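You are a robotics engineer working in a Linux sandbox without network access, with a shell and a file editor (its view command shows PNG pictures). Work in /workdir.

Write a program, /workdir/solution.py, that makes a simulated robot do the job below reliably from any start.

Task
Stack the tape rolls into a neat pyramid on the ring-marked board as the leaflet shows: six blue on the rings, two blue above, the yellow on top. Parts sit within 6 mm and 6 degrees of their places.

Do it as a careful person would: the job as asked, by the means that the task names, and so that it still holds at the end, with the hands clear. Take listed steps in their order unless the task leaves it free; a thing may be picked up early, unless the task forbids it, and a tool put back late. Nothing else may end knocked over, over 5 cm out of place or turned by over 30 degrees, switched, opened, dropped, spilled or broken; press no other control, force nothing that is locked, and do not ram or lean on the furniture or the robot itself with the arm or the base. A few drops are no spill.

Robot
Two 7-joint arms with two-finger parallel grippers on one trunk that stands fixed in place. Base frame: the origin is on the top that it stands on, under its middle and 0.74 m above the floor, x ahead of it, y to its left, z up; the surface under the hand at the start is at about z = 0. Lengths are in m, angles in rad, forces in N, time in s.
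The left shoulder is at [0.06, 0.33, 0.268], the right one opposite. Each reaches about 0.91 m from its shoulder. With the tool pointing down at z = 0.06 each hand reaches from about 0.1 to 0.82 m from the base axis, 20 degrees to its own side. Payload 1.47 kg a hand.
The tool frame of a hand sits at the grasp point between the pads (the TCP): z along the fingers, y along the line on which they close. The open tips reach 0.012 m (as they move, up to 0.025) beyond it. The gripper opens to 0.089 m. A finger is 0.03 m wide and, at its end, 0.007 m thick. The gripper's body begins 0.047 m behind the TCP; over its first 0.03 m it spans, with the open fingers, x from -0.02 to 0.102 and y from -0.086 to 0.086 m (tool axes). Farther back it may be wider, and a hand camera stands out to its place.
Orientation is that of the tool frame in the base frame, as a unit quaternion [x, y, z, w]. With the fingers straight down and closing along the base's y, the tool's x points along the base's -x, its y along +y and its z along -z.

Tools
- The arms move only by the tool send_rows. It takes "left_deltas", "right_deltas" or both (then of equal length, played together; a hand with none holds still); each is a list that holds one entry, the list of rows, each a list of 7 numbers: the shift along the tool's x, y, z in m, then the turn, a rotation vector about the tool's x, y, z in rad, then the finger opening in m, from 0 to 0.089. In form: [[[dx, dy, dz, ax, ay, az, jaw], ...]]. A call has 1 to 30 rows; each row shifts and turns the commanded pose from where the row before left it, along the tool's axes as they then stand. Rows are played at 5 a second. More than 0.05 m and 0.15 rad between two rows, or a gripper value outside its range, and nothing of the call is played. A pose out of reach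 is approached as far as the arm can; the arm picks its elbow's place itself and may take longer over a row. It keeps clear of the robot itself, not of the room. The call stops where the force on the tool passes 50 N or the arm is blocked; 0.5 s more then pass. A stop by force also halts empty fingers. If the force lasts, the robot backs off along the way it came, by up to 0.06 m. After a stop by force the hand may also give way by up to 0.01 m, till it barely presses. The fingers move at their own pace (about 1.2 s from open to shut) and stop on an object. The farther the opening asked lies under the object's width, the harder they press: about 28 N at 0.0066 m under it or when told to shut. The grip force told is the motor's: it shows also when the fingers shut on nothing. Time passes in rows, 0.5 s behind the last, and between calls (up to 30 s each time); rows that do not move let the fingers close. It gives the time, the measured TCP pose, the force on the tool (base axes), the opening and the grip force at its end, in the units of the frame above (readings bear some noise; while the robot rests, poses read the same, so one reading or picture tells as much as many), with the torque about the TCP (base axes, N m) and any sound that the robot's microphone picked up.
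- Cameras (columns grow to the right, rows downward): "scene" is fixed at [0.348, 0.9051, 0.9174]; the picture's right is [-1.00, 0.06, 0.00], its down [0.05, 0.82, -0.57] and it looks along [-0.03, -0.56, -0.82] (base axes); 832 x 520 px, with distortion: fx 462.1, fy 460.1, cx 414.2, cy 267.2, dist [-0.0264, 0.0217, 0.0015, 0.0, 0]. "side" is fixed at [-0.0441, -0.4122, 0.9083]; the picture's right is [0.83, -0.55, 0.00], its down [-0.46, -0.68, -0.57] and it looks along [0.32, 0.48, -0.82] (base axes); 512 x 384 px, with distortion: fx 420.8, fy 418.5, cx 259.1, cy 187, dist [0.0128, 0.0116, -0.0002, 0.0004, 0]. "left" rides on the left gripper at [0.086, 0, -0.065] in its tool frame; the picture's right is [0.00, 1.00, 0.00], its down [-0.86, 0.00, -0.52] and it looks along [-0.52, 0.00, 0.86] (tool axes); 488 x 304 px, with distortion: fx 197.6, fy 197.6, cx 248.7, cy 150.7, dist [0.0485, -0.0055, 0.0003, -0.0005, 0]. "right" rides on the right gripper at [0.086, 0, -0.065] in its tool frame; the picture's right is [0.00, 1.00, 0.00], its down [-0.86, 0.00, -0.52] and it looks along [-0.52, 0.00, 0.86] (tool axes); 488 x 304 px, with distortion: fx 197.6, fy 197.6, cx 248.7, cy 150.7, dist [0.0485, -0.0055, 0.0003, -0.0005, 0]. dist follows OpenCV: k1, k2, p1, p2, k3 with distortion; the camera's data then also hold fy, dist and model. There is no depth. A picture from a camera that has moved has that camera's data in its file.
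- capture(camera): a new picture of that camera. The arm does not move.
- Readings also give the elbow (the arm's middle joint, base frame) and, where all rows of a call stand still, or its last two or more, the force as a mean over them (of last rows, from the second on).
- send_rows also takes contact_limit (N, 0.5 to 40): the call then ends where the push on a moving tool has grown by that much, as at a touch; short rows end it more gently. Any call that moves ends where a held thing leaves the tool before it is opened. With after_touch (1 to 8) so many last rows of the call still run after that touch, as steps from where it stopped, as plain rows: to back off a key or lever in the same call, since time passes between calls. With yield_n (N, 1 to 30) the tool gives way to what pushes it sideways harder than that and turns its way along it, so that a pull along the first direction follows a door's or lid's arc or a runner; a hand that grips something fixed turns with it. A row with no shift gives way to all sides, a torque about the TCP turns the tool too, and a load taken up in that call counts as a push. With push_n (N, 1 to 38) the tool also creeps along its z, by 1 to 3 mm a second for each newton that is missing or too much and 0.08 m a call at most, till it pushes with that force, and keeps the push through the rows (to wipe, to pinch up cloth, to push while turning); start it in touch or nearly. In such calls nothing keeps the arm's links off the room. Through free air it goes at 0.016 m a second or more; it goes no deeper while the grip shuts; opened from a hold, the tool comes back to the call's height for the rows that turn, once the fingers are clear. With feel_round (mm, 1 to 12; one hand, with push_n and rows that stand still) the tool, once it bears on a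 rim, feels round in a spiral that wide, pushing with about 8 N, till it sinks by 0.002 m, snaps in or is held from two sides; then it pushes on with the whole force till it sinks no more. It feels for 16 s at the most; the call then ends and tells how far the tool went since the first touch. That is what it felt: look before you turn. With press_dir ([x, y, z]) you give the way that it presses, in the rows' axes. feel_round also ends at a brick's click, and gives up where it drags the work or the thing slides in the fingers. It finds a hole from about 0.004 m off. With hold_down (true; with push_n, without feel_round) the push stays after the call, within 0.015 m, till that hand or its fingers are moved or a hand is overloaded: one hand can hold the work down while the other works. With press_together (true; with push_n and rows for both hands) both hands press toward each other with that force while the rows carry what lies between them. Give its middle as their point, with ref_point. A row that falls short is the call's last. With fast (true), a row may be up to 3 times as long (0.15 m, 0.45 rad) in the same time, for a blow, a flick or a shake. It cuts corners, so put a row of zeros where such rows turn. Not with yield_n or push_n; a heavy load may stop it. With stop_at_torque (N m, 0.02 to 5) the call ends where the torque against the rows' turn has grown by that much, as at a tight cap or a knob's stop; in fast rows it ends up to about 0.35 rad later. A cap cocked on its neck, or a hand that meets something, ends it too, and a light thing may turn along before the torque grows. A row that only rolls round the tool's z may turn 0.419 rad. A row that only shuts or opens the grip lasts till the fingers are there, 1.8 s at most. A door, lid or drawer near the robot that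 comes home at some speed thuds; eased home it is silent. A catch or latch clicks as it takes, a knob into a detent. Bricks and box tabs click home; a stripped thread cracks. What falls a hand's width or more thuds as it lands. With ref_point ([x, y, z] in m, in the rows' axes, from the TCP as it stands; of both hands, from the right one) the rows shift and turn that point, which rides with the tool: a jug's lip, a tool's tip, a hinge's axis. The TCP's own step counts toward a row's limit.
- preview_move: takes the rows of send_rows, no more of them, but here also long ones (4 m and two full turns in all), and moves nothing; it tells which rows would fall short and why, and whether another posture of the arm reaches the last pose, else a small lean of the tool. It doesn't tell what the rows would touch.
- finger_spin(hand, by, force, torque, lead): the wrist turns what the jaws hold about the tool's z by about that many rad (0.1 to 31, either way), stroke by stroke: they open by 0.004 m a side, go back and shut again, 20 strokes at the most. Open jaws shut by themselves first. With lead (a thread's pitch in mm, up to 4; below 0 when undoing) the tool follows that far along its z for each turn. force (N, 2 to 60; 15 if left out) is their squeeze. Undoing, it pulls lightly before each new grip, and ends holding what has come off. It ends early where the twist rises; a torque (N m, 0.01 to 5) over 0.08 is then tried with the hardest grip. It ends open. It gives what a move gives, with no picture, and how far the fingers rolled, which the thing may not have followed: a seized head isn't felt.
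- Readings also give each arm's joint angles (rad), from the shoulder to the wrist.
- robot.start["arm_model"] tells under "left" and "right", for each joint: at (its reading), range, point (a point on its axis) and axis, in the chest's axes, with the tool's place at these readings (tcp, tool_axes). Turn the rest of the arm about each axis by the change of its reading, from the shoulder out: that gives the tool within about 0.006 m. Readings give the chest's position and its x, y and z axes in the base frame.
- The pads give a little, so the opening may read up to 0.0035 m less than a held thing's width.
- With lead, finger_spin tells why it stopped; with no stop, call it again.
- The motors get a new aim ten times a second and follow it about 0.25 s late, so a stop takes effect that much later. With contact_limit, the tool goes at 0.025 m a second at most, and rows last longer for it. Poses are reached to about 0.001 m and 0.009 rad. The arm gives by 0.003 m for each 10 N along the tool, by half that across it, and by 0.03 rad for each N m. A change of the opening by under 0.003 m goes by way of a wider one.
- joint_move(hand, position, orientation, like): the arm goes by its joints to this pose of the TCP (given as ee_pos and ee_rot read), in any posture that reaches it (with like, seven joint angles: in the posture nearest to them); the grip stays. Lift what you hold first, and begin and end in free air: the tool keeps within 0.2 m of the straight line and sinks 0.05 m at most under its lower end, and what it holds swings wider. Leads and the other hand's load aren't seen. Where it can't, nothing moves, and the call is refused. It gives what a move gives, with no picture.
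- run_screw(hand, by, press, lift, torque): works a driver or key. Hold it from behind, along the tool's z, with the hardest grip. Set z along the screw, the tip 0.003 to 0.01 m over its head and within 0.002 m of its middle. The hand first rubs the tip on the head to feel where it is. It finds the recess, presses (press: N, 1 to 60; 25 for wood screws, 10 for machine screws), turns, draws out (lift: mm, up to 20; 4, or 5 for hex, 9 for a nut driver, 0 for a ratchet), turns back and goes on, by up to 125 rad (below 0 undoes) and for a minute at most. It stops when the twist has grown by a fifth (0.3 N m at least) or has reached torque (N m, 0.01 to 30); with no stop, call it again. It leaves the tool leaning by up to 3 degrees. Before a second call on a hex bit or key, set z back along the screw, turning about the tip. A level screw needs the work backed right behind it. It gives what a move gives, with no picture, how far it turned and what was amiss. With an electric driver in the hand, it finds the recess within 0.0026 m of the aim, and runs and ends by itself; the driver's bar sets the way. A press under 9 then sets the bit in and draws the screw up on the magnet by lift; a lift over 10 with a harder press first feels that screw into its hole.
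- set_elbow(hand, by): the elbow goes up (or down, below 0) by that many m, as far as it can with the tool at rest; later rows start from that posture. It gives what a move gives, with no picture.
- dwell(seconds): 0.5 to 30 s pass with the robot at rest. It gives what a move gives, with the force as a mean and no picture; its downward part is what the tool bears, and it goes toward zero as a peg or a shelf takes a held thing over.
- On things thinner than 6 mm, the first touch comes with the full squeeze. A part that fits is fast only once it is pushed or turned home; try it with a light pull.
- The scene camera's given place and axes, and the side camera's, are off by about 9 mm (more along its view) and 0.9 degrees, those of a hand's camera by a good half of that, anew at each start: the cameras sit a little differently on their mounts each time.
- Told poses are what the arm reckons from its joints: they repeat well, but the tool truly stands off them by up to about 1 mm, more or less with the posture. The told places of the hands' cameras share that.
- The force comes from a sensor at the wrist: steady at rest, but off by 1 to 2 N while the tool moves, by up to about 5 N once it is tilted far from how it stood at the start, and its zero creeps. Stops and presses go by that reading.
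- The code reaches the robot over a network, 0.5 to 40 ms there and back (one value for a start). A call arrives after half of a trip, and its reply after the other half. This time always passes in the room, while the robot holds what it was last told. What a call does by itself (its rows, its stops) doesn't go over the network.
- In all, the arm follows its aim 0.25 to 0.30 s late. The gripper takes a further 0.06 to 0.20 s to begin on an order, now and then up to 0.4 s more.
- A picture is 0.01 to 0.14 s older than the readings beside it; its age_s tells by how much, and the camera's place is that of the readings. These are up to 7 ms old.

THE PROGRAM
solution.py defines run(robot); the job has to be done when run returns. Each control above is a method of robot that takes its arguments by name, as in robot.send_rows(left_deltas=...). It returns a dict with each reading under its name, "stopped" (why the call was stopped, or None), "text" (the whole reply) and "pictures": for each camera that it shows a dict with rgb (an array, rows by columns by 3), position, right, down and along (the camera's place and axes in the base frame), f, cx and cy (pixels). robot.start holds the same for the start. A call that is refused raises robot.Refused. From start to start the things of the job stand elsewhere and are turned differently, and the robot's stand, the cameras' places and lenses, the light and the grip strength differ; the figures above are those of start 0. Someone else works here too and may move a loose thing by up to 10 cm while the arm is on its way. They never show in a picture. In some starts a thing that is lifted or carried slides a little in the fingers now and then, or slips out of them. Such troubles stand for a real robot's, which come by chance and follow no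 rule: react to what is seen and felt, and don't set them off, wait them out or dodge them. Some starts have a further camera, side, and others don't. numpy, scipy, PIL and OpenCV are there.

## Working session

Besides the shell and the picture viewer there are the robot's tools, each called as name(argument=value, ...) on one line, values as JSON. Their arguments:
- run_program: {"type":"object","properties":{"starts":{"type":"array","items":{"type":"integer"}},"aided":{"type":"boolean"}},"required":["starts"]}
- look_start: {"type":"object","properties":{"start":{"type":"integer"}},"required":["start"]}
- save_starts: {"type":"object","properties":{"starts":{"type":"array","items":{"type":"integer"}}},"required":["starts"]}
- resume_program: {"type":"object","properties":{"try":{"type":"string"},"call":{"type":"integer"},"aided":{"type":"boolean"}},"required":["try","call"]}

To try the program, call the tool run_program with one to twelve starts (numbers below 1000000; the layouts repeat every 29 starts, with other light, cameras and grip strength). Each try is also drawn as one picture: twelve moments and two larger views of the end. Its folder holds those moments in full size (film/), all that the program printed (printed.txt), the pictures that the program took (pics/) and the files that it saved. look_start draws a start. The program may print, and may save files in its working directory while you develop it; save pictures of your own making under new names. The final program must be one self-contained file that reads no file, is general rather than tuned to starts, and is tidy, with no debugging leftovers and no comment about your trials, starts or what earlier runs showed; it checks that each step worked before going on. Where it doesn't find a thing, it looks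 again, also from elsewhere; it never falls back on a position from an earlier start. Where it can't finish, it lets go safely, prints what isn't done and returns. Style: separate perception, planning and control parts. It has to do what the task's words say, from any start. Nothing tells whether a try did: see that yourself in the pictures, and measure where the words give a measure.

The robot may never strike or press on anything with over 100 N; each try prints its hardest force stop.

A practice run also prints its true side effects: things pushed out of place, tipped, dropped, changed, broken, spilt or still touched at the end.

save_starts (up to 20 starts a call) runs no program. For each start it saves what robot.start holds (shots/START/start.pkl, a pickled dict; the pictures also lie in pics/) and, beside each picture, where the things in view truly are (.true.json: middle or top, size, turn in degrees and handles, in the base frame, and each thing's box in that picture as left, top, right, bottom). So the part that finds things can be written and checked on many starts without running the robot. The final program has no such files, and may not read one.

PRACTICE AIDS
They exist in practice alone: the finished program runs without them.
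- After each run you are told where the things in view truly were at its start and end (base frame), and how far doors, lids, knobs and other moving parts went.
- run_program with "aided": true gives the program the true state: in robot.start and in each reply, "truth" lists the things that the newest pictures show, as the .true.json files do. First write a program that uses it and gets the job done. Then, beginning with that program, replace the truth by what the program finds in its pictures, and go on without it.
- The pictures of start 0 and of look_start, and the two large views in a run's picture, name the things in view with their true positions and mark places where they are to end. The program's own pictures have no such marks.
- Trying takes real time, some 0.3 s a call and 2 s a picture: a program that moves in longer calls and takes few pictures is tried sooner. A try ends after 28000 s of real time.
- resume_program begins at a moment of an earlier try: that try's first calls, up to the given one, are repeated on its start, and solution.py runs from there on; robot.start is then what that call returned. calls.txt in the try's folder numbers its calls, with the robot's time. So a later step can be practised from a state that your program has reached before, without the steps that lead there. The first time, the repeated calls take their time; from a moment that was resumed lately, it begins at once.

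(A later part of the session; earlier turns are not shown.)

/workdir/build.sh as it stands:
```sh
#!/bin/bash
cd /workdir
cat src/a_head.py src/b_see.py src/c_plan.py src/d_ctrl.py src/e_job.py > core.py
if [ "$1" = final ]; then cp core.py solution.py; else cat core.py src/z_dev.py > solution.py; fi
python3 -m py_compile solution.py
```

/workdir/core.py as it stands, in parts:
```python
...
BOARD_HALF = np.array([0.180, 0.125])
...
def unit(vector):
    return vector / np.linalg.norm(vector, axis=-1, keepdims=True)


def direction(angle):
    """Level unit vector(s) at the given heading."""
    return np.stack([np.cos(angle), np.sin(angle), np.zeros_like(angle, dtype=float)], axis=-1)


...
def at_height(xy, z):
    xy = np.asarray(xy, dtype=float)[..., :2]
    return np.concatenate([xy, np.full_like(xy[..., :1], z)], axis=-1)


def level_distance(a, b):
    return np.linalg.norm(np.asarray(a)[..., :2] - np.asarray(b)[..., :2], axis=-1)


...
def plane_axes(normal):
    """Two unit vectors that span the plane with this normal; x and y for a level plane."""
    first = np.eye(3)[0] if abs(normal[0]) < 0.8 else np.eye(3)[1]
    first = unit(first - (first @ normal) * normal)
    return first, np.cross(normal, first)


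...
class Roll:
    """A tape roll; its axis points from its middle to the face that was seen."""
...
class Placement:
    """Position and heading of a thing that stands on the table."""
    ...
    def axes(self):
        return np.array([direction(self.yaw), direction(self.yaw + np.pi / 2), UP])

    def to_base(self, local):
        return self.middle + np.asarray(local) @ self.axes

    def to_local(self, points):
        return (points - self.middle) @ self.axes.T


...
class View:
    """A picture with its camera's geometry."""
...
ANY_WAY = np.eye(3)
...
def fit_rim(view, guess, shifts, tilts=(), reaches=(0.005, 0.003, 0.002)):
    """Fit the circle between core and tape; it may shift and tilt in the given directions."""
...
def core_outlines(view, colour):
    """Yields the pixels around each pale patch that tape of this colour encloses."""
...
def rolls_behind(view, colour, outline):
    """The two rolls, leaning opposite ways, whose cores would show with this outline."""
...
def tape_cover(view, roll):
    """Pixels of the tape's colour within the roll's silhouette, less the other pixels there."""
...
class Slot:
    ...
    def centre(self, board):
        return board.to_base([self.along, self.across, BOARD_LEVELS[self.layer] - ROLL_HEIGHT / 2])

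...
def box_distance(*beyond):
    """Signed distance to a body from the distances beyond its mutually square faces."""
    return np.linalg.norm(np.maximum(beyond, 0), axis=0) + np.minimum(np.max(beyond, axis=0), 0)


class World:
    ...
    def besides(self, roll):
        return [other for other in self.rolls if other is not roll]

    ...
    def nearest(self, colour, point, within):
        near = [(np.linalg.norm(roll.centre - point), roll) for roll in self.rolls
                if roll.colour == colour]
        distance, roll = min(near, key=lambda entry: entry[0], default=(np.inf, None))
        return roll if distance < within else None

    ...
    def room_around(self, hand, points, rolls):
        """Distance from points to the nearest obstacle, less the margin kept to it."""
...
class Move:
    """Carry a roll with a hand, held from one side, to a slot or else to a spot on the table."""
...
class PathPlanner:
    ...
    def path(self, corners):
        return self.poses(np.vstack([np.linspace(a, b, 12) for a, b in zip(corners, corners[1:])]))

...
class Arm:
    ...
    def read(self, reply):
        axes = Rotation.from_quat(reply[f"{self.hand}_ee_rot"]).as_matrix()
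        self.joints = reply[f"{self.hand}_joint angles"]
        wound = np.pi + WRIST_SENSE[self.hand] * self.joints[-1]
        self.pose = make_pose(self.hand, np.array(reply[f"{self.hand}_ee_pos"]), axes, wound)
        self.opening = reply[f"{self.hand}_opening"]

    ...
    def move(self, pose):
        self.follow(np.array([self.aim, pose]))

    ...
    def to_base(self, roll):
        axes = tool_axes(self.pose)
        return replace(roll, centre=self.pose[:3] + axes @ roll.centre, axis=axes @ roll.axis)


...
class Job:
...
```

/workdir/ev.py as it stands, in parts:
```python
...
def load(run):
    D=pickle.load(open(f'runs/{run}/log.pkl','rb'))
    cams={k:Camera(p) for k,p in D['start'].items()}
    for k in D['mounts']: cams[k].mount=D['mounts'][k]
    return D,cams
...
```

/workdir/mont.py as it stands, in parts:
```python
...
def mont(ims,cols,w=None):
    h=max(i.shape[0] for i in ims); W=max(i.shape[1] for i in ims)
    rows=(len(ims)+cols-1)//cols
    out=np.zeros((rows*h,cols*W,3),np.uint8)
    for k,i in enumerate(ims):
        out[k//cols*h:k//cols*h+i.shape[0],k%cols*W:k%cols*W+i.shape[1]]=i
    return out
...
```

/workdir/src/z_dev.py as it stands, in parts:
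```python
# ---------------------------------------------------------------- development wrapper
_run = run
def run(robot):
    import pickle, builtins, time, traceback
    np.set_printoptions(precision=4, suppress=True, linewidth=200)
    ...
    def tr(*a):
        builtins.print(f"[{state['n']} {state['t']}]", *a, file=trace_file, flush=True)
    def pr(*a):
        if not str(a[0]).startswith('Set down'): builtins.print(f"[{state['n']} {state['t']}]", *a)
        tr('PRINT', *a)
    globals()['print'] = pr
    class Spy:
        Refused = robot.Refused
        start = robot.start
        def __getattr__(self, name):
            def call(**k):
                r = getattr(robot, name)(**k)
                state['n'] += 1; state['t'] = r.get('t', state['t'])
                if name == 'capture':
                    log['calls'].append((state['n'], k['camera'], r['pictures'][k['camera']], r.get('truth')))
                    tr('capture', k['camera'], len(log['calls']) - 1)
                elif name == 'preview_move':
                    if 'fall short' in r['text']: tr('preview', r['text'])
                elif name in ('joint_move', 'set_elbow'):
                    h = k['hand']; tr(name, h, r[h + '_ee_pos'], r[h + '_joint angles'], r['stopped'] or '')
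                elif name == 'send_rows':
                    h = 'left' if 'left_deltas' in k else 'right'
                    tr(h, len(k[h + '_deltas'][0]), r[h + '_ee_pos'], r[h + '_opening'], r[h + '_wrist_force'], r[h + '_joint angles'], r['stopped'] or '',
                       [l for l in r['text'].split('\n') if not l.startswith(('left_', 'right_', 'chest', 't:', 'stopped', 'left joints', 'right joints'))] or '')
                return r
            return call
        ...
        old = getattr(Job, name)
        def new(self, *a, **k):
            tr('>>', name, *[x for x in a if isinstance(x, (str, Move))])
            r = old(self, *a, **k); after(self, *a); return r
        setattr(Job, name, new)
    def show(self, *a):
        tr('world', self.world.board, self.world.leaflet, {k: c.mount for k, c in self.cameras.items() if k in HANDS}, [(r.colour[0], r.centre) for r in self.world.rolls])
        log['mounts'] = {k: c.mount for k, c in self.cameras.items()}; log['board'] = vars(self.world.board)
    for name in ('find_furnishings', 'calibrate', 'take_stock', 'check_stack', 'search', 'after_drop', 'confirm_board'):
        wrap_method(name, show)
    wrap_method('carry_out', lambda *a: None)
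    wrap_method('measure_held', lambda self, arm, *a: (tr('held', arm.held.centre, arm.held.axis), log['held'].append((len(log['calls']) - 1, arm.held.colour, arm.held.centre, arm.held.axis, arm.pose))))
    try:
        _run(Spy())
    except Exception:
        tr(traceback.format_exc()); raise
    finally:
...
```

View /workdir/runs/016_start2001/film.png

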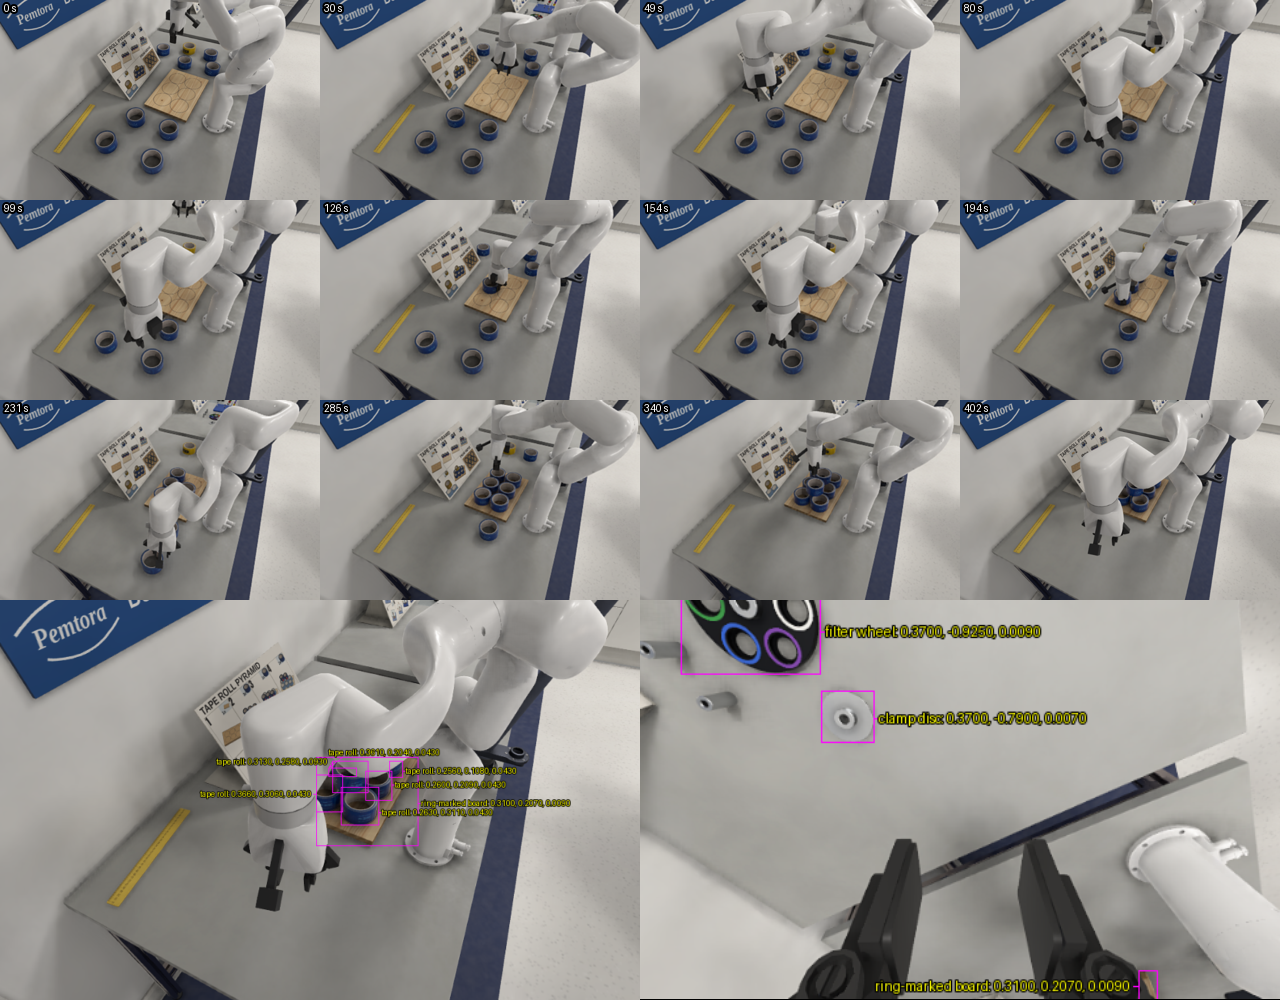

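```bash
cd /workdir && ls runs runs/016_start2001 && cat runs/016_start2001/printed.txt && cat ev.py && grep -n '>> ' runs/016_start2001/trace.txt | cut -c1-100 | grep -v measure_held
```

```text
runs:
003_start0
004_start15
005_start0
006_start0
007_start1
007_start2
007_start3
007_start4
007_start5
007_start6
008_start10
008_start11
008_start12
008_start13
008_start14
008_start15
008_start16
008_start17
008_start18
008_start7
008_start8
008_start9
009_start15
009_start19
009_start20
009_start21
009_start22
009_start23
009_start24
009_start25
009_start26
009_start27
009_start28
010_start24
011_start1000
011_start109
011_start2001
011_start210
011_start3002
011_start311
011_start40003
011_start50004
011_start60005
011_start700006
011_start800007
011_start900008
016_start2001
016_start50004
016_start60005

runs/016_start2001:
calls.txt
film
film.png
log.pkl
pics
printed.txt
solution.py
trace.txt
[233 395.3] The pyramid stands.
import pickle,numpy as np,sys
from core import *
np.set_printoptions(precision=1,suppress=True,linewidth=220)
def load(run):
    D=pickle.load(open(f'runs/{run}/log.pkl','rb'))
    cams={k:Camera(p) for k,p in D['start'].items()}
    for k in D['mounts']: cams[k].mount=D['mounts'][k]
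    return D,cams
def true_rolls(t): return np.array([x['centre'] for x in t if x['name']=='tape roll']).reshape(-1,3)
if __name__=='__main__':
  for run in sys.argv[1:]:
    D,cams=load(run); L=D['calls']
    print(run,{k:np.round(v*1e3,1) for k,v in D['mounts'].items() if k in HANDS})
    for i,col,c,a,pose in D['held']:
        n,cam,p,t=L[i]; R=tool_axes(pose); w=pose[:3]+R@c; T=true_rolls(t)
        j=np.linalg.norm(T-w,axis=1).argmin()
        print(' ',i,cam,col[0],'held',c*1e3,'axis',a[0].round(3),'true held',((T[j]-pose[:3])@R)*1e3,'err',((w-T[j])@R)*1e3)
1:[0 0] >> take_stock
2:[0 0] >> find_furnishings
4:[0 0] >> calibrate left
31:[37 52.8] >> calibrate right
54:[67 98.2] >> search
57:[67 98.2] >> carry_out Move(roll=Roll(colour='blue', centre=array([0.4328, 0.4863, 0.025 ]), axis
78:[85 129.2] >> carry_out Move(roll=Roll(colour='blue', centre=array([ 0.5712, -0.1496,  0.025 ]), 
99:[103 163.1] >> carry_out Move(roll=Roll(colour='blue', centre=array([0.4826, 0.6693, 0.025 ]), ax
121:[122 197.8] >> carry_out Move(roll=Roll(colour='blue', centre=array([ 0.3744, -0.0645,  0.025 ])
141:[138 225.2] >> carry_out Move(roll=Roll(colour='blue', centre=array([0.2503, 0.6633, 0.025 ]), a
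162:[155 256.3] >> carry_out Move(roll=Roll(colour='blue', centre=array([ 0.1881, -0.0772,  0.025 ])
182:[171 282.0] >> check_stack
186:[174 285.0] >> carry_out Move(roll=Roll(colour='blue', centre=array([ 0.2405, -0.2298,  0.025 ])
206:[190 313.2] >> carry_out Move(roll=Roll(colour='blue', centre=array([0.2512, 0.4839, 0.025 ]), a
226:[206 339.5] >> check_stack
230:[209 343.4] >> carry_out Move(roll=Roll(colour='yellow', centre=array([ 0.4057, -0.2469,  0.025 
251:[227 379.0] >> check_stack
```

```bash
cd /workdir && python3 - <<'E'
s=open('src/z_dev.py').read()
s=s.replace("""    class Spy:
""","""    rng = np.random.default_rng(int(abs(sum(robot.start['left_ee_pos']) * 1e4 + robot.start['pictures']['scene']['rgb'].sum())) + SALT)
    fault = {'moves': 0, 'drop': None, 'job': None}
    drops = set(rng.choice(np.arange(1, 10), DROPS, replace=False).tolist())
    shifts = set(rng.choice(np.arange(1, 10), SHIFTS, replace=False).tolist())
    boards = set(rng.choice(np.arange(1, 10), BOARDS, replace=False).tolist())
    thefts = set(rng.choice(np.arange(1, 9), THEFTS, replace=False).tolist())
    tr('faults', drops, shifts, boards, thefts)
    def inject(k):
        h = 'left' if 'left_deltas' in k else 'right'
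        rows = np.array(k[h + '_deltas'][0]); job = fault['job']
        if fault['drop'] is None or job.arms[h].held is None or 'contact_limit' in k or rows[0, 6] > 0: return None
        way = np.cumsum(np.linalg.norm(rows[:, :3], axis=1))
        if way[-1] < fault['drop']:
            fault['drop'] -= way[-1]; return None
        n = int(np.searchsorted(way, fault['drop'])); fault['drop'] = None
        rows = np.vstack([rows, np.zeros((3, 7))])[:n + 3]; rows[n:, 6] = rng.choice([0.016, 0.02, 0.03])
        rows = np.vstack([rows, np.zeros((2, 7))])[-30:]
        r = robot.send_rows(**{h + '_deltas': [rows.tolist()]})
        pr('FAULT drop at', r[h + '_ee_pos'], r[h + '_opening'], r['stopped'])
        return dict(r, stopped='slipped')
    def free_shift(world, roll):
        for _ in range(200):
            d = rng.uniform(0.03, 0.1) * direction(rng.uniform(0, 7)); p = at_height(roll.centre + d, 0.025)
            off = box_distance(*(np.abs(world.board.to_local(p)[:2]) - BOARD_HALF))
            if off > 0.05 and world.room_around('left', p, world.besides(roll)) > 0.05 and p[0] > 0.1: return p
    plain_carry = Job.carry_out
    def carry(self, move):
        fault['job'] = self; fault['moves'] += 1; n = fault['moves']; w = self.world
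        fault['drop'] = None
        if n in drops and move.slot:
            total = 0.1 + 1.1 * level_distance(move.roll.centre, move.slot.centre(w.board))
            fault['drop'] = rng.uniform(0.03, total)
        if n in shifts and move.roll.centre[2] < 0.03:
            p = free_shift(w, move.roll)
            if p is not None:
                pr('FAULT roll believed at', p, 'is at', move.roll.centre); move.roll.centre = p
        if n in boards:
            old = w.board; d = rng.uniform(0.01, 0.1) * direction(rng.uniform(0, 7))
            new = Placement(old.x + d[0], old.y + d[1], old.yaw + rng.uniform(-0.15, 0.15))
            for r in w.rolls:
                if r.centre[2] > 0.035: r.centre = new.to_base(old.to_local(r.centre))
            w.board = new; pr('FAULT board believed at', new, 'is at', old)
        if n in thefts and move.slot:
            c = move.slot.centre(w.board); ghost = Roll(move.roll.colour, c)
            p = free_shift(w, ghost)
            if p is None and move.slot.layer == 0:
                p = c + 0.025 * np.sign(move.slot.across) * w.board.axes[1]
            if p is not None:
                plain_carry(self, Move(move.roll, move.hand, move.side, spot=p))
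                w.nearest(move.roll.colour, p, 0.03).centre = c; w.tries[move.slot] += 1
                pr('FAULT placed roll believed at', c, 'is at', p); return
        return plain_carry(self, move)
    Job.carry_out = carry
    class Spy:
""")
s=s.replace("""                r = getattr(robot, name)(**k)
""","""                r = (inject(k) if name == 'send_rows' else None) or getattr(robot, name)(**k)
""")
s=s.replace("_run = run\n","_run = run\nDROPS, SHIFTS, BOARDS, THEFTS, SALT = 3, 0, 0, 0, 0\n")
s=s.replace("for name in ('find_furnishings', 'calibrate', 'take_stock', 'check_stack', 'search', 'after_drop', 'confirm_board'):","for name in ('find_furnishings', 'calibrate', 'take_stock', 'check_stack', 'search', 'after_drop', 'confirm_board', 'topple'):")
s=s.replace("[(r.colour[0], r.centre) for r in self.world.rolls])","[(r.colour[0], r.centre, round(np.degrees(r.tilt))) for r in self.world.rolls])")
open('src/z_dev.py','w').write(s)
E
./build.sh
```

```text
(no output)
```

run_program(starts=[1,2,3,4,5,6], aided=true)

```text
start 1: the program ran to its end; ended at 581 s after 406 calls; force stops 0; side effects: none; picture: runs/017_start1/film.png
truly, at the start (base frame, m): ring-marked board middle [0.314, 0.246, 0.009], turned -90.0 degrees; tape roll middle [0.09, 0.463, 0.025], turned 93.0 degrees; tape roll middle [0.176, -0.033, 0.025], turned -21.0 degrees; tape roll middle [0.086, 0.614, 0.025], turned -103.0 degrees; tape roll middle [0.235, -0.192, 0.025], turned -38.0 degrees; tape roll middle [0.274, 0.534, 0.025], turned 84.0 degrees; tape roll middle [0.433, -0.023, 0.025], turned 168.0 degrees; tape roll middle [0.269, 0.677, 0.025], turned -23.0 degrees; tape roll middle [0.568, -0.055, 0.025], turned 21.0 degrees; tape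 roll middle [0.424, -0.23, 0.025], turned 15.0 degrees; leaflet middle [0.576, 0.295, 0.133], turned -85.0 degrees
truly, at the end (base frame, m): ring-marked board middle [0.314, 0.246, 0.009], turned -90.0 degrees; tape roll middle [0.263, 0.246, 0.043], turned -49.0 degrees; tape roll middle [0.176, -0.033, 0.025], turned -21.0 degrees; tape roll middle [0.264, 0.442, 0.039], turned 158.0 degrees; tape roll middle [0.235, -0.192, 0.025], turned -38.0 degrees; tape roll middle [0.275, 0.542, 0.025], turned 84.0 degrees; tape roll middle [0.365, 0.246, 0.043], turned -122.0 degrees; tape roll middle [0.364, 0.349, 0.043], turned -63.0 degrees; tape roll middle [0.365, 0.145, 0.043], turned 48.0 degrees; tape roll middle [0.424, -0.23, 0.025], turned 15.0 degrees; clamp disc middle [0.32, -0.74, 0.007], turned -90.0 degrees; filter wheel middle [0.32, -0.875, 0.009], turned -65.0 degrees
g again: the blue roll isn't where it should be.
[224 356.2] Trying again: the blue roll isn't where it should be.
[230 363.6] Trying again: the blue roll isn't where it should be.
[236 371.5] Trying again: the blue roll isn't where it should be.
[242 378.5] Trying again: the blue roll isn't where it should be.
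[248 386.1] Trying again: the blue roll isn't where it should be.
[254 393.2] Trying again: the blue roll isn't where it should be.
[260 400.6] Trying again: the blue roll isn't where it should be.
[266 407.6] Trying again: the blue roll isn't where it should be.
[272 415.7] Trying again: the blue roll isn't where it should be.
[278 422.6] Trying again: the blue roll isn't where it should be.
[284 430.4] Trying again: the blue roll isn't where it should be.
[290 437.7] Trying again: the blue roll isn't where it should be.
[296 445.5] Trying again: the blue roll isn't where it should be.
[302 452.6] Trying again: the blue roll isn't where it should be.
[308 460.2] Trying again: the blue roll isn't where it should be.
[314 467.4] Trying again: the blue roll isn't where it should be.
[320 474.9] Trying again: the blue roll isn't where it should be.
[326 481.7] Trying again: the blue roll isn't where it should be.
[332 488.8] Trying again: the blue roll isn't where it should be.
[338 495.9] Trying again: the blue roll isn't where it should be.
[344 503.4] Trying again: the blue roll isn't where it should be.
[350 510.6] Trying again: the blue roll isn't where it should be.
[356 518.2] Trying again: the blue roll isn't where it should be.
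[362 525.5] Trying again: the blue roll isn't where it should be.
[368 533.0] Trying again: the blue roll isn't where it should be.
[374 539.8] Trying again: the blue roll isn't where it should be.
[380 547.3] Trying again: the blue roll isn't where it should be.
[386 554.5] Trying again: the blue roll isn't where it should be.
[392 562.2] Trying again: the blue roll isn't where it should be.
[398 569.3] Trying again: the blue roll isn't where it should be.
[404 577.1] Trying again: the blue roll isn't where it should be.
[404 577.1] Stopping: too many tries.
[404 577.1] Not done: blue roll, front row, at -0.102 m along the board.
[404 577.1] Not done: blue roll, front row, at +0.102 m along the board.
[404 577.1] Not done: blue roll, second layer, at -0.051 m along the board.
[404 577.1] Not done: blue roll, second layer, at +0.051 m along the board.
[404 577.1] Not done: yellow roll, top, at +0.000 m along the board.

start 2: the program ran to its end; ended at 1181 s after 588 calls; force stops 0; side effects: none; picture: runs/017_start2/film.png
truly, at the start (base frame, m): ring-marked board middle [0.38, 0.212, 0.009], turned -87.0 degrees; tape roll middle [0.334, 0.473, 0.025], turned -80.0 degrees; tape roll middle [0.166, -0.023, 0.025], turned -67.0 degrees; tape roll middle [0.062, 0.514, 0.025], turned -141.0 degrees; tape roll middle [0.224, -0.175, 0.025], turned -16.0 degrees; tape roll middle [0.472, 0.513, 0.025], turned 95.0 degrees; tape roll middle [0.373, -0.081, 0.025], turned 166.0 degrees; tape roll middle [0.395, 0.7, 0.025], turned -17.0 degrees; tape roll middle [0.642, -0.106, 0.025], turned 1.0 degrees; tape roll middle [0.411, -0.257, 0.025], turned -175.0 degrees; leaflet middle [0.667, 0.23, 0.133], turned -90.0 degrees
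truly, at the end (base frame, m): ring-marked board middle [0.38, 0.212, 0.009], turned -87.0 degrees; tape roll middle [0.334, 0.473, 0.025], turned -80.0 degrees; tape roll middle [0.166, -0.023, 0.025], turned -67.0 degrees; tape roll middle [0.33, 0.212, 0.043], turned -13.0 degrees; tape roll middle [0.224, -0.175, 0.025], turned -16.0 degrees; tape roll middle [0.427, 0.316, 0.043], turned 74.0 degrees; tape roll middle [0.431, 0.214, 0.043], turned 158.0 degrees; tape roll middle [0.392, 0.411, 0.06], turned -50.0 degrees; tape roll middle [0.437, 0.114, 0.043], turned 29.0 degrees; tape roll middle [0.411, -0.257, 0.025], turned -175.0 degrees; clamp disc middle [0.37, -0.79, 0.007], turned -90.0 degrees; filter wheel middle [0.37, -0.925, 0.009], turned -65.0 degrees
l isn't where it should be.
[248 450.9] Trying again: the blue roll isn't where it should be.
[254 458.2] Trying again: the blue roll isn't where it should be.
[269 491.6] Trying again: the blue roll isn't where it should be.
[284 529.0] Trying again: the blue roll isn't where it should be.
[295 554.0] Trying again: the blue roll isn't where it should be.
[301 561.1] Trying again: the blue roll isn't where it should be.
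[310 581.6] Trying again: the blue roll isn't where it should be.
[334 636.8] Trying again: the blue roll isn't where it should be.
[345 663.8] Trying again: the blue roll isn't where it should be.
[351 670.5] Trying again: the blue roll isn't where it should be.
[366 703.7] Trying again: the blue roll isn't where it should be.
[381 741.4] Trying again: the blue roll isn't where it should be.
[392 766.1] Trying again: the blue roll isn't where it should be.
[398 773.0] Trying again: the blue roll isn't where it should be.
[407 793.3] Trying again: the blue roll isn't where it should be.
[422 830.4] Trying again: the blue roll isn't where it should be.
[433 854.2] Trying again: the blue roll isn't where it should be.
[448 877.4] Trying again: the blue roll isn't where it should be.
[457 897.2] Trying again: the blue roll isn't where it should be.
[472 934.6] Trying again: the blue roll isn't where it should be.
[483 961.5] Trying again: the blue roll isn't where it should be.
[489 968.5] Trying again: the blue roll isn't where it should be.
[498 988.4] Trying again: the blue roll isn't where it should be.
[522 1041.9] Trying again: the blue roll isn't where it should be.
[533 1068.5] Trying again: the blue roll isn't where it should be.
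[539 1075.1] Trying again: the blue roll isn't where it should be.
[548 1095.6] Trying again: the blue roll isn't where it should be.
[563 1133.1] Trying again: the blue roll isn't where it should be.
[574 1157.5] Trying again: the blue roll isn't where it should be.
[586 1177.1] Trying again: the blue roll isn't where it should be.
[586 1177.1] Stopping: too many tries.
[586 1177.1] Not done: blue roll, front row, at -0.102 m along the board.
[586 1177.1] Not done: blue roll, front row, at +0.000 m along the board.
[586 1177.1] Not done: blue roll, front row, at +0.102 m along the board.
[586 1177.1] Not done: blue roll, second layer, at -0.051 m along the board.
[586 1177.1] Not done: blue roll, second layer, at +0.051 m along the board.
[586 1177.1] Not done: yellow roll, top, at +0.000 m along the board.

start 3: the program ran to its end; ended at 731 s after 457 calls; force stops 0; side effects: none; picture: runs/017_start3/film.png
truly, at the start (base frame, m): ring-marked board middle [0.345, 0.204, 0.009], turned -98.0 degrees; tape roll middle [0.214, 0.484, 0.025], turned -90.0 degrees; tape roll middle [0.194, -0.091, 0.025], turned 8.0 degrees; tape roll middle [0.278, 0.689, 0.025], turned -165.0 degrees; tape roll middle [0.195, -0.269, 0.025], turned 177.0 degrees; tape roll middle [0.372, 0.499, 0.025], turned -161.0 degrees; tape roll middle [0.346, -0.089, 0.025], turned 56.0 degrees; tape roll middle [0.469, 0.652, 0.025], turned 145.0 degrees; tape roll middle [0.563, -0.217, 0.025], turned -72.0 degrees; tape roll middle [0.392, -0.266, 0.025], turned -81.0 degrees; leaflet middle [0.661, 0.172, 0.133], turned -90.0 degrees
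truly, at the end (base frame, m): ring-marked board middle [0.345, 0.204, 0.009], turned -98.0 degrees; tape roll middle [0.352, 0.255, 0.093], turned -152.0 degrees; tape roll middle [0.266, 0.003, 0.036], turned 23.0 degrees; tape roll middle [0.307, 0.312, 0.043], turned 105.0 degrees; tape roll middle [0.281, 0.11, 0.043], turned -71.0 degrees; tape roll middle [0.395, 0.198, 0.043], turned 146.0 degrees; tape roll middle [0.294, 0.211, 0.043], turned 119.0 degrees; tape roll middle [0.408, 0.299, 0.043], turned 106.0 degrees; tape roll middle [0.383, 0.097, 0.043], turned -61.0 degrees; tape roll middle [0.392, -0.266, 0.025], turned -81.0 degrees; clamp disc middle [0.37, -0.79, 0.007], turned -90.0 degrees; filter wheel middle [0.37, -0.925, 0.009], turned -65.0 degrees
ngers.
[210 351.7] Trying again: the blue roll isn't where it should be.
[216 361.7] Trying again: the blue roll isn't where it should be.
[226 383.4] Trying again: the blue roll isn't where it should be.
[232 389.4] Trying again: the blue roll isn't where it should be.
[238 395.1] Trying again: the blue roll isn't where it should be.
[244 400.8] Trying again: the blue roll isn't where it should be.
[254 421.8] Trying again: the blue roll isn't where it should be.
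[260 430.9] Trying again: the blue roll isn't where it should be.
[266 439.2] Trying again: the blue roll isn't where it should be.
[272 446.9] Trying again: the blue roll isn't where it should be.
[282 468.2] Trying again: the blue roll isn't where it should be.
[288 474.1] Trying again: the blue roll isn't where it should be.
[294 479.6] Trying again: the blue roll isn't where it should be.
[300 485.0] Trying again: the blue roll isn't where it should be.
[310 505.6] Trying again: the blue roll isn't where it should be.
[316 512.9] Trying again: the blue roll isn't where it should be.
[322 520.5] Trying again: the blue roll isn't where it should be.
[328 527.6] Trying again: the blue roll isn't where it should be.
[340 553.0] Trying again: the blue roll isn't where it should be.
[346 559.2] Trying again: the blue roll isn't where it should be.
[352 564.9] Trying again: the blue roll isn't where it should be.
[358 570.8] Trying again: the blue roll isn't where it should be.
[368 591.5] Trying again: the blue roll isn't where it should be.
[374 599.8] Trying again: the blue roll isn't where it should be.
[380 607.4] Trying again: the blue roll isn't where it should be.
[386 614.4] Trying again: the blue roll isn't where it should be.
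[396 635.6] Trying again: the blue roll isn't where it should be.
[402 642.0] Trying again: the blue roll isn't where it should be.
[408 647.8] Trying again: the blue roll isn't where it should be.
[414 653.6] Trying again: the blue roll isn't where it should be.
[424 674.4] Trying again: the blue roll isn't where it should be.
[430 681.3] Trying again: the blue roll isn't where it should be.
[436 689.0] Trying again: the blue roll isn't where it should be.
[442 696.5] Trying again: the blue roll isn't where it should be.
[454 722.6] Trying again: the blue roll isn't where it should be.
[454 722.6] Stopping: too many tries.
[454 722.6] Not done: blue roll, second layer, at +0.051 m along the board.
[454 722.6] Not done: yellow roll, top, at +0.000 m along the board.

start 4: the program ran to its end; ended at 707 s after 444 calls; force stops 0; side effects: none; picture: runs/017_start4/film.png
truly, at the start (base frame, m): ring-marked board middle [0.355, 0.25, 0.009], turned -90.0 degrees; tape roll middle [0.193, 0.512, 0.025], turned -91.0 degrees; tape roll middle [0.166, -0.014, 0.025], turned 35.0 degrees; tape roll middle [0.252, 0.669, 0.025], turned -34.0 degrees; tape roll middle [0.263, -0.16, 0.025], turned 78.0 degrees; tape roll middle [0.464, 0.511, 0.025], turned 120.0 degrees; tape roll middle [0.394, -0.011, 0.025], turned 20.0 degrees; tape roll middle [0.516, 0.744, 0.025], turned -134.0 degrees; tape roll middle [0.68, -0.074, 0.025], turned 125.0 degrees; tape roll middle [0.411, -0.176, 0.025], turned -54.0 degrees; leaflet middle [0.655, 0.237, 0.133], turned -87.0 degrees
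truly, at the end (base frame, m): ring-marked board middle [0.355, 0.25, 0.009], turned -90.0 degrees; tape roll middle [0.193, 0.512, 0.025], turned -91.0 degrees; tape roll middle [0.274, 0.045, 0.037], turned -13.0 degrees; tape roll middle [0.305, 0.352, 0.043], turned -156.0 degrees; tape roll middle [0.263, -0.16, 0.025], turned 78.0 degrees; tape roll middle [0.407, 0.25, 0.043], turned 152.0 degrees; tape roll middle [0.304, 0.25, 0.043], turned 55.0 degrees; tape roll middle [0.407, 0.352, 0.043], turned 173.0 degrees; tape roll middle [0.407, 0.149, 0.043], turned 140.0 degrees; tape roll middle [0.411, -0.176, 0.025], turned -54.0 degrees; clamp disc middle [0.37, -0.74, 0.007], turned -90.0 degrees; filter wheel middle [0.37, -0.875, 0.009], turned -65.0 degrees
] Trying again: the blue roll isn't where it should be.
[223 366.0] Trying again: the blue roll isn't where it should be.
[233 387.5] Trying again: the blue roll isn't where it should be.
[239 394.4] Trying again: the blue roll isn't where it should be.
[245 400.7] Trying again: the blue roll isn't where it should be.
[251 407.7] Trying again: the blue roll isn't where it should be.
[261 428.9] Trying again: the blue roll isn't where it should be.
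[267 436.8] Trying again: the blue roll isn't where it should be.
[273 444.2] Trying again: the blue roll isn't where it should be.
[279 451.2] Trying again: the blue roll isn't where it should be.
[289 472.8] Trying again: the blue roll isn't where it should be.
[295 479.1] Trying again: the blue roll isn't where it should be.
[301 485.6] Trying again: the blue roll isn't where it should be.
[307 492.4] Trying again: the blue roll isn't where it should be.
[317 513.5] Trying again: the blue roll isn't where it should be.
[323 520.7] Trying again: the blue roll isn't where it should be.
[329 527.4] Trying again: the blue roll isn't where it should be.
[335 534.6] Trying again: the blue roll isn't where it should be.
[345 556.2] Trying again: the blue roll isn't where it should be.
[351 563.2] Trying again: the blue roll isn't where it should be.
[357 569.9] Trying again: the blue roll isn't where it should be.
[363 576.7] Trying again: the blue roll isn't where it should be.
[373 598.2] Trying again: the blue roll isn't where it should be.
[379 605.0] Trying again: the blue roll isn't where it should be.
[385 612.3] Trying again: the blue roll isn't where it should be.
[391 620.0] Trying again: the blue roll isn't where it should be.
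[401 641.4] Trying again: the blue roll isn't where it should be.
[407 648.5] Trying again: the blue roll isn't where it should be.
[413 655.1] Trying again: the blue roll isn't where it should be.
[419 661.6] Trying again: the blue roll isn't where it should be.
[429 682.7] Trying again: the blue roll isn't where it should be.
[435 690.7] Trying again: the blue roll isn't where it should be.
[441 697.8] Trying again: the blue roll isn't where it should be.
[441 697.8] Stopping: too many tries.
[441 697.8] Not done: blue roll, front row, at +0.102 m along the board.
[441 697.8] Not done: blue roll, second layer, at -0.051 m along the board.
[441 697.8] Not done: blue roll, second layer, at +0.051 m along the board.
[441 697.8] Not done: yellow roll, top, at +0.000 m along the board.

start 5: the program ran to its end; ended at 518 s after 294 calls; force stops 0; side effects: none; picture: runs/017_start5/film.png
truly, at the start (base frame, m): ring-marked board middle [0.349, 0.21, 0.009], turned -87.0 degrees; tape roll middle [0.266, 0.476, 0.025], turned -114.0 degrees; tape roll middle [0.249, -0.102, 0.025], turned -28.0 degrees; tape roll middle [0.228, 0.664, 0.025], turned -81.0 degrees; tape roll middle [0.215, -0.281, 0.025], turned -30.0 degrees; tape roll middle [0.431, 0.491, 0.025], turned 96.0 degrees; tape roll middle [0.418, -0.103, 0.025], turned -99.0 degrees; tape roll middle [0.387, 0.695, 0.025], turned -13.0 degrees; tape roll middle [0.559, -0.107, 0.025], turned 38.0 degrees; tape roll middle [0.347, -0.28, 0.025], turned 0.0 degrees; leaflet middle [0.632, 0.257, 0.133], turned -82.0 degrees
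truly, at the end (base frame, m): ring-marked board middle [0.349, 0.21, 0.009], turned -87.0 degrees; tape roll middle [0.291, 0.308, 0.043], turned 105.0 degrees; tape roll middle [0.299, 0.206, 0.043], turned 13.0 degrees; tape roll middle [0.346, 0.26, 0.093], turned -133.0 degrees; tape roll middle [0.351, 0.158, 0.093], turned 16.0 degrees; tape roll middle [0.4, 0.212, 0.043], turned 61.0 degrees; tape roll middle [0.304, 0.104, 0.043], turned -70.0 degrees; tape roll middle [0.395, 0.315, 0.043], turned -56.0 degrees; tape roll middle [0.405, 0.11, 0.043], turned 48.0 degrees; tape roll middle [0.349, 0.21, 0.143], turned 142.0 degrees; clamp disc middle [0.37, -0.79, 0.007], turned -90.0 degrees; filter wheel middle [0.37, -0.925, 0.009], turned -65.0 degrees
[75 120.3] FAULT drop at [0.4244, 0.531, 0.1189] 0.0129 None
[77 124.5] Trying again: the left arm was stopped on its way.
[147 241.0] FAULT drop at [0.3071, 0.3458, 0.1218] 0.0125 None
[149 248.0] Trying again: the left arm was stopped on its way.
[216 361.1] FAULT drop at [0.2358, -0.2466, 0.1136] 0.0 None
[217 364.1] Trying again: the roll slipped out of the fingers.
[292 511.0] The pyramid stands.

start 6: the program ran to its end; ended at 593 s after 336 calls; force stops 0; side effects: none; picture: runs/017_start6/film.png
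truly, at the start (base frame, m): ring-marked board middle [0.289, 0.263, 0.009], turned -89.0 degrees; tape roll middle [0.104, 0.56, 0.025], turned 177.0 degrees; tape roll middle [0.247, -0.057, 0.025], turned -50.0 degrees; tape roll middle [0.21, 0.688, 0.025], turned -168.0 degrees; tape roll middle [0.289, -0.257, 0.025], turned -171.0 degrees; tape roll middle [0.328, 0.533, 0.025], turned 118.0 degrees; tape roll middle [0.406, -0.021, 0.025], turned -53.0 degrees; tape roll middle [0.426, 0.707, 0.025], turned 17.0 degrees; tape roll middle [0.552, 0.007, 0.025], turned 91.0 degrees; tape roll middle [0.559, -0.16, 0.025], turned -168.0 degrees; leaflet middle [0.595, 0.311, 0.133], turned -88.0 degrees
truly, at the end (base frame, m): ring-marked board middle [0.289, 0.263, 0.009], turned -89.0 degrees; tape roll middle [0.288, 0.314, 0.093], turned 90.0 degrees; tape roll middle [0.29, 0.212, 0.093], turned -8.0 degrees; tape roll middle [0.236, 0.364, 0.043], turned 102.0 degrees; tape roll middle [0.239, 0.16, 0.043], turned 27.0 degrees; tape roll middle [0.34, 0.263, 0.043], turned -112.0 degrees; tape roll middle [0.238, 0.262, 0.043], turned -105.0 degrees; tape roll middle [0.337, 0.366, 0.043], turned -93.0 degrees; tape roll middle [0.341, 0.161, 0.043], turned 91.0 degrees; tape roll middle [0.288, 0.263, 0.143], turned -114.0 degrees; clamp disc middle [0.32, -0.74, 0.007], turned -90.0 degrees; filter wheel middle [0.32, -0.875, 0.009], turned -65.0 degrees
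[108 178.1] FAULT drop at [0.3456, 0.3014, 0.1368] 0.0129 None
[110 181.8] Trying again: the left arm was stopped on its way.
[143 230.7] FAULT drop at [0.3989, 0.5805, 0.1197] 0.0 None
[144 234.5] Trying again: the roll slipped out of the fingers.
[195 320.3] FAULT drop at [0.2468, 0.2211, 0.1221] 0.0 None
[196 326.2] Trying again: the roll slipped out of the fingers.
[334 586.5] The pyramid stands.
```

```bash
cd /workdir && for s in 1 3 4; do echo "== $s"; grep -n 'FAULT' runs/017_start$s/trace.txt | cut -c1-120; done; sed 's/np.float64//g; s/array//g' runs/017_start4/trace.txt | awk '{n=substr($1,2)+0} n>=195 && n<=252' | grep -E 'capture|>>|PRINT|world' | sed -E 's/world Placement.*\}/world/' | sed -E "s/\('[by]', \(\[[^]]*\]\), 0\),? ?//g" | cut -c1-200
```

```text
== 1
109:[112 189.7] PRINT FAULT drop at [0.4002, 0.4592, 0.1212] 0.0124 None
173:[164 275.7] PRINT FAULT drop at [0.2769, 0.4002, 0.1219] 0.0 None
== 3
214:[198 331.4] PRINT FAULT drop at [0.2823, 0.0325, 0.139] 0.0 None
== 4
87:[94 159.7] PRINT FAULT drop at [0.4694, 0.5197, 0.12] 0.0128 None
190:[177 293.8] PRINT FAULT drop at [0.275, 0.0843, 0.1215] 0.0 None
[195 322.1] capture left 49
[195 322.1] PRINT Trying again: the blue roll isn't where it should be.
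[195 322.1] >> search
[198 324.6] capture left 50
[198 324.6] world [('b', ([0.2745, 0.0447, 0.0369]), 16)]
[198 324.6] >> carry_out Move(roll=Roll(colour='blue', centre=([0.2745, 0.0447, 0.0369]), axis=([-0.0053, -0.2765,  0.961 ]), error=(0.003153903892455067)), hand='right', side=-1, slot=None, spot=([ 0
[205 343.4] capture right 51
[205 343.4] PRINT Trying again: the blue roll isn't where it should be.
[205 343.4] >> search
[208 346.4] capture right 52
[208 346.4] world [('b', ([0.2737, 0.045 , 0.0372]), 15)]
[208 346.4] >> carry_out Move(roll=Roll(colour='blue', centre=([0.2737, 0.045 , 0.0372]), axis=([ 0.0148, -0.2589,  0.9658]), error=(0.00315565028126188)), hand='right', side=1, slot=None, spot=([ 0.3
[211 350.6] capture right 53
[211 350.6] PRINT Trying again: the blue roll isn't where it should be.
[211 350.6] >> search
[214 353.1] capture right 54
[214 353.1] world [('b', ([0.2737, 0.045 , 0.037 ]), 16)]
[214 353.1] >> carry_out Move(roll=Roll(colour='blue', centre=([0.2737, 0.045 , 0.037 ]), axis=([ 0.0149, -0.2674,  0.9635]), error=(0.003152582937841719)), hand='right', side=-1, slot=None, spot=([ 0
[217 358.6] capture right 55
[217 358.6] PRINT Trying again: the blue roll isn't where it should be.
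[217 358.6] >> search
[220 361.6] capture right 56
[220 361.6] world [('b', ([0.2739, 0.0449, 0.0368]), 15)]
[220 361.6] >> carry_out Move(roll=Roll(colour='blue', centre=([0.2739, 0.0449, 0.0368]), axis=([ 0.0169, -0.2628,  0.9647]), error=(0.003146546525697652)), hand='right', side=1, slot=None, spot=([ 0.
[223 366.0] capture right 57
[223 366.0] PRINT Trying again: the blue roll isn't where it should be.
[223 366.0] >> search
[226 368.4] capture right 58
[226 368.4] world [('b', ([0.2739, 0.0451, 0.0368]), 15)]
[226 368.4] >> carry_out Move(roll=Roll(colour='blue', centre=([0.2739, 0.0451, 0.0368]), axis=([ 0.0114, -0.2626,  0.9648]), error=(0.0031440898227482698)), hand='left', side=1, slot=None, spot=([ 0.
[233 387.5] capture left 59
[233 387.5] PRINT Trying again: the blue roll isn't where it should be.
[233 387.5] >> search
[236 390.4] capture left 60
[236 390.4] world [('b', ([0.2745, 0.0448, 0.0371]), 16)]
[236 390.4] >> carry_out Move(roll=Roll(colour='blue', centre=([0.2745, 0.0448, 0.0371]), axis=([-0.0002, -0.2778,  0.9606]), error=(0.0031732983176728648)), hand='left', side=-1, slot=None, spot=([ 0
[239 394.4] capture left 61
[239 394.4] PRINT Trying again: the blue roll isn't where it should be.
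[239 394.4] >> search
[242 396.8] capture left 62
[242 396.8] world [('b', ([0.2745, 0.0445, 0.0372]), 16)]
[242 396.8] >> carry_out Move(roll=Roll(colour='blue', centre=([0.2745, 0.0445, 0.0372]), axis=([-0.0054, -0.2737,  0.9618]), error=(0.003163426327161856)), hand='left', side=1, slot=None, spot=([ 0.3
[245 400.7] capture left 63
[245 400.7] PRINT Trying again: the blue roll isn't where it should be.
[245 400.7] >> search
[248 403.8] capture left 64
[248 403.8] world [('b', ([0.2745, 0.0447, 0.0372]), 16)]
[248 403.8] >> carry_out Move(roll=Roll(colour='blue', centre=([0.2745, 0.0447, 0.0372]), axis=([-0.0048, -0.2737,  0.9618]), error=(0.0031621375723776273)), hand='left', side=-1, slot=None, spot=([ 0
[251 407.7] capture left 65
[251 407.7] PRINT Trying again: the blue roll isn't where it should be.
[251 407.7] >> search
```

```bash
cd /workdir && cat mont.py; python3 - <<'E'
import pickle
D=pickle.load(open('runs/017_start4/log.pkl','rb'))
print([x for x in D['calls'][-1][3] if x['name']=='tape roll'][:2])
E
```

```text
import pickle,sys,cv2,numpy as np
def mont(ims,cols,w=None):
    h=max(i.shape[0] for i in ims); W=max(i.shape[1] for i in ims)
    rows=(len(ims)+cols-1)//cols
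    out=np.zeros((rows*h,cols*W,3),np.uint8)
    for k,i in enumerate(ims):
        out[k//cols*h:k//cols*h+i.shape[0],k%cols*W:k%cols*W+i.shape[1]]=i
    return out
if __name__=='__main__':
    cam=sys.argv[1]; ids=[int(a) for a in sys.argv[3:]]
    ims=[]
    for i in ids:
        s=pickle.load(open(f'shots/{i}/start.pkl','rb'))
        im=s['pictures'][cam]['rgb'][:,:,::-1].copy()
        cv2.putText(im,str(i),(5,25),0,0.8,(0,0,255),2)
        ims.append(im)
    cv2.imwrite(sys.argv[2],mont(ims,2 if cam=='scene' else 3))
[{'name': 'tape roll', 'centre': [0.193, 0.512, 0.025], 'size': [0.096, 0.096, 0.05], 'yaw': -91.0, 'tilt': 0, 'foot_top_z': [0.0, 0.05]}, {'name': 'tape roll', 'centre': [0.274, 0.045, 0.037], 'size': [0.096, 0.096, 0.05], 'yaw': -13.0, 'tilt': 16, 'foot_top_z': [-0.003, 0.077]}]
```

```bash
cd /workdir && cat > pm.py <<'E'
# pm.py run out idx...
from ev import *
from mont import mont
D,cams=load(sys.argv[1]); ims=[]
for i in map(int,sys.argv[3:]):
    n,cam,p,t=D['calls'][i]; im=p['rgb'][:,:,::-1].copy(); cv2.putText(im,str(i),(5,25),0,0.8,(0,0,255),2); ims.append(im)
cv2.imwrite(sys.argv[2],mont(ims,3))
E
python3 pm.py 017_start4 view/a.png 50 51 53 55 59 61 && python3 - <<'E'
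import sys; sys.path.insert(0,'/workdir')
from ev import *
np.set_printoptions(precision=3)
D,cams=load('017_start4')
for i in (50,51,53,55,59,61):
    n,cam,p,t=D['calls'][i]; v=View(p,cams[cam])
    print(i)
    for o in core_outlines(v,'blue'):
        G=rolls_behind(v,'blue',o)
        for g in G:
            if np.linalg.norm(g.centre-[.274,.045,.037])<0.06:
                f=fit_rim(v,g,ANY_WAY,plane_axes(g.axis))
                print('  ',g.centre,g.axis,round(tape_cover(v,g)), f and (f.roll.centre,f.roll.axis,round(f.support,2)))
    g=Roll('blue',np.array([.274,.045,.037]),unit(np.array([0,-.27,.96])))
    f=fit_rim(v,g,ANY_WAY,plane_axes(g.axis)); print('   from prior',f and (f.roll.centre,f.roll.axis,round(f.support,2)))
E
```

```text
50
   [0.275 0.049 0.042] [-0.019 -0.602  0.798] -3150 (array([0.274, 0.051, 0.04 ]), array([-0.006, -0.61 ,  0.792]), np.float64(1.0))
   [0.274 0.044 0.039] [ 0.008 -0.287  0.958] -3096 (array([0.274, 0.045, 0.037]), array([-0.005, -0.276,  0.961]), np.float64(1.0))
   [0.274 0.042 0.041] [-0.   -0.28  0.96] -3215 (array([0.274, 0.045, 0.037]), array([-0.005, -0.276,  0.961]), np.float64(1.0))
   [0.275 0.048 0.044] [-0.011 -0.608  0.794] -3213 (array([0.274, 0.051, 0.04 ]), array([-0.006, -0.61 ,  0.793]), np.float64(1.0))
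   [0.274 0.042 0.044] [ 0.044 -0.319  0.947] -3358 (array([0.274, 0.045, 0.037]), array([-0.005, -0.276,  0.961]), np.float64(1.0))
   [0.275 0.046 0.046] [-0.055 -0.573  0.818] -3365 (array([0.274, 0.051, 0.04 ]), array([-0.006, -0.61 ,  0.792]), np.float64(1.0))
   from prior (array([0.274, 0.045, 0.037]), array([-0.005, -0.276,  0.961]), np.float64(1.0))
51
   from prior (array([0.274, 0.045, 0.037]), array([ 0.001, -0.268,  0.963]), np.float64(0.94))
53
   from prior (array([0.274, 0.045, 0.037]), array([ 0.   , -0.276,  0.961]), np.float64(0.93))
55
   from prior (array([0.274, 0.045, 0.036]), array([ 0.004, -0.268,  0.963]), np.float64(0.93))
59
   from prior (array([0.274, 0.045, 0.037]), array([ 0.001, -0.274,  0.962]), np.float64(0.93))
61
   from prior (array([0.275, 0.045, 0.037]), array([-0.004, -0.276,  0.961]), np.float64(0.94))
```

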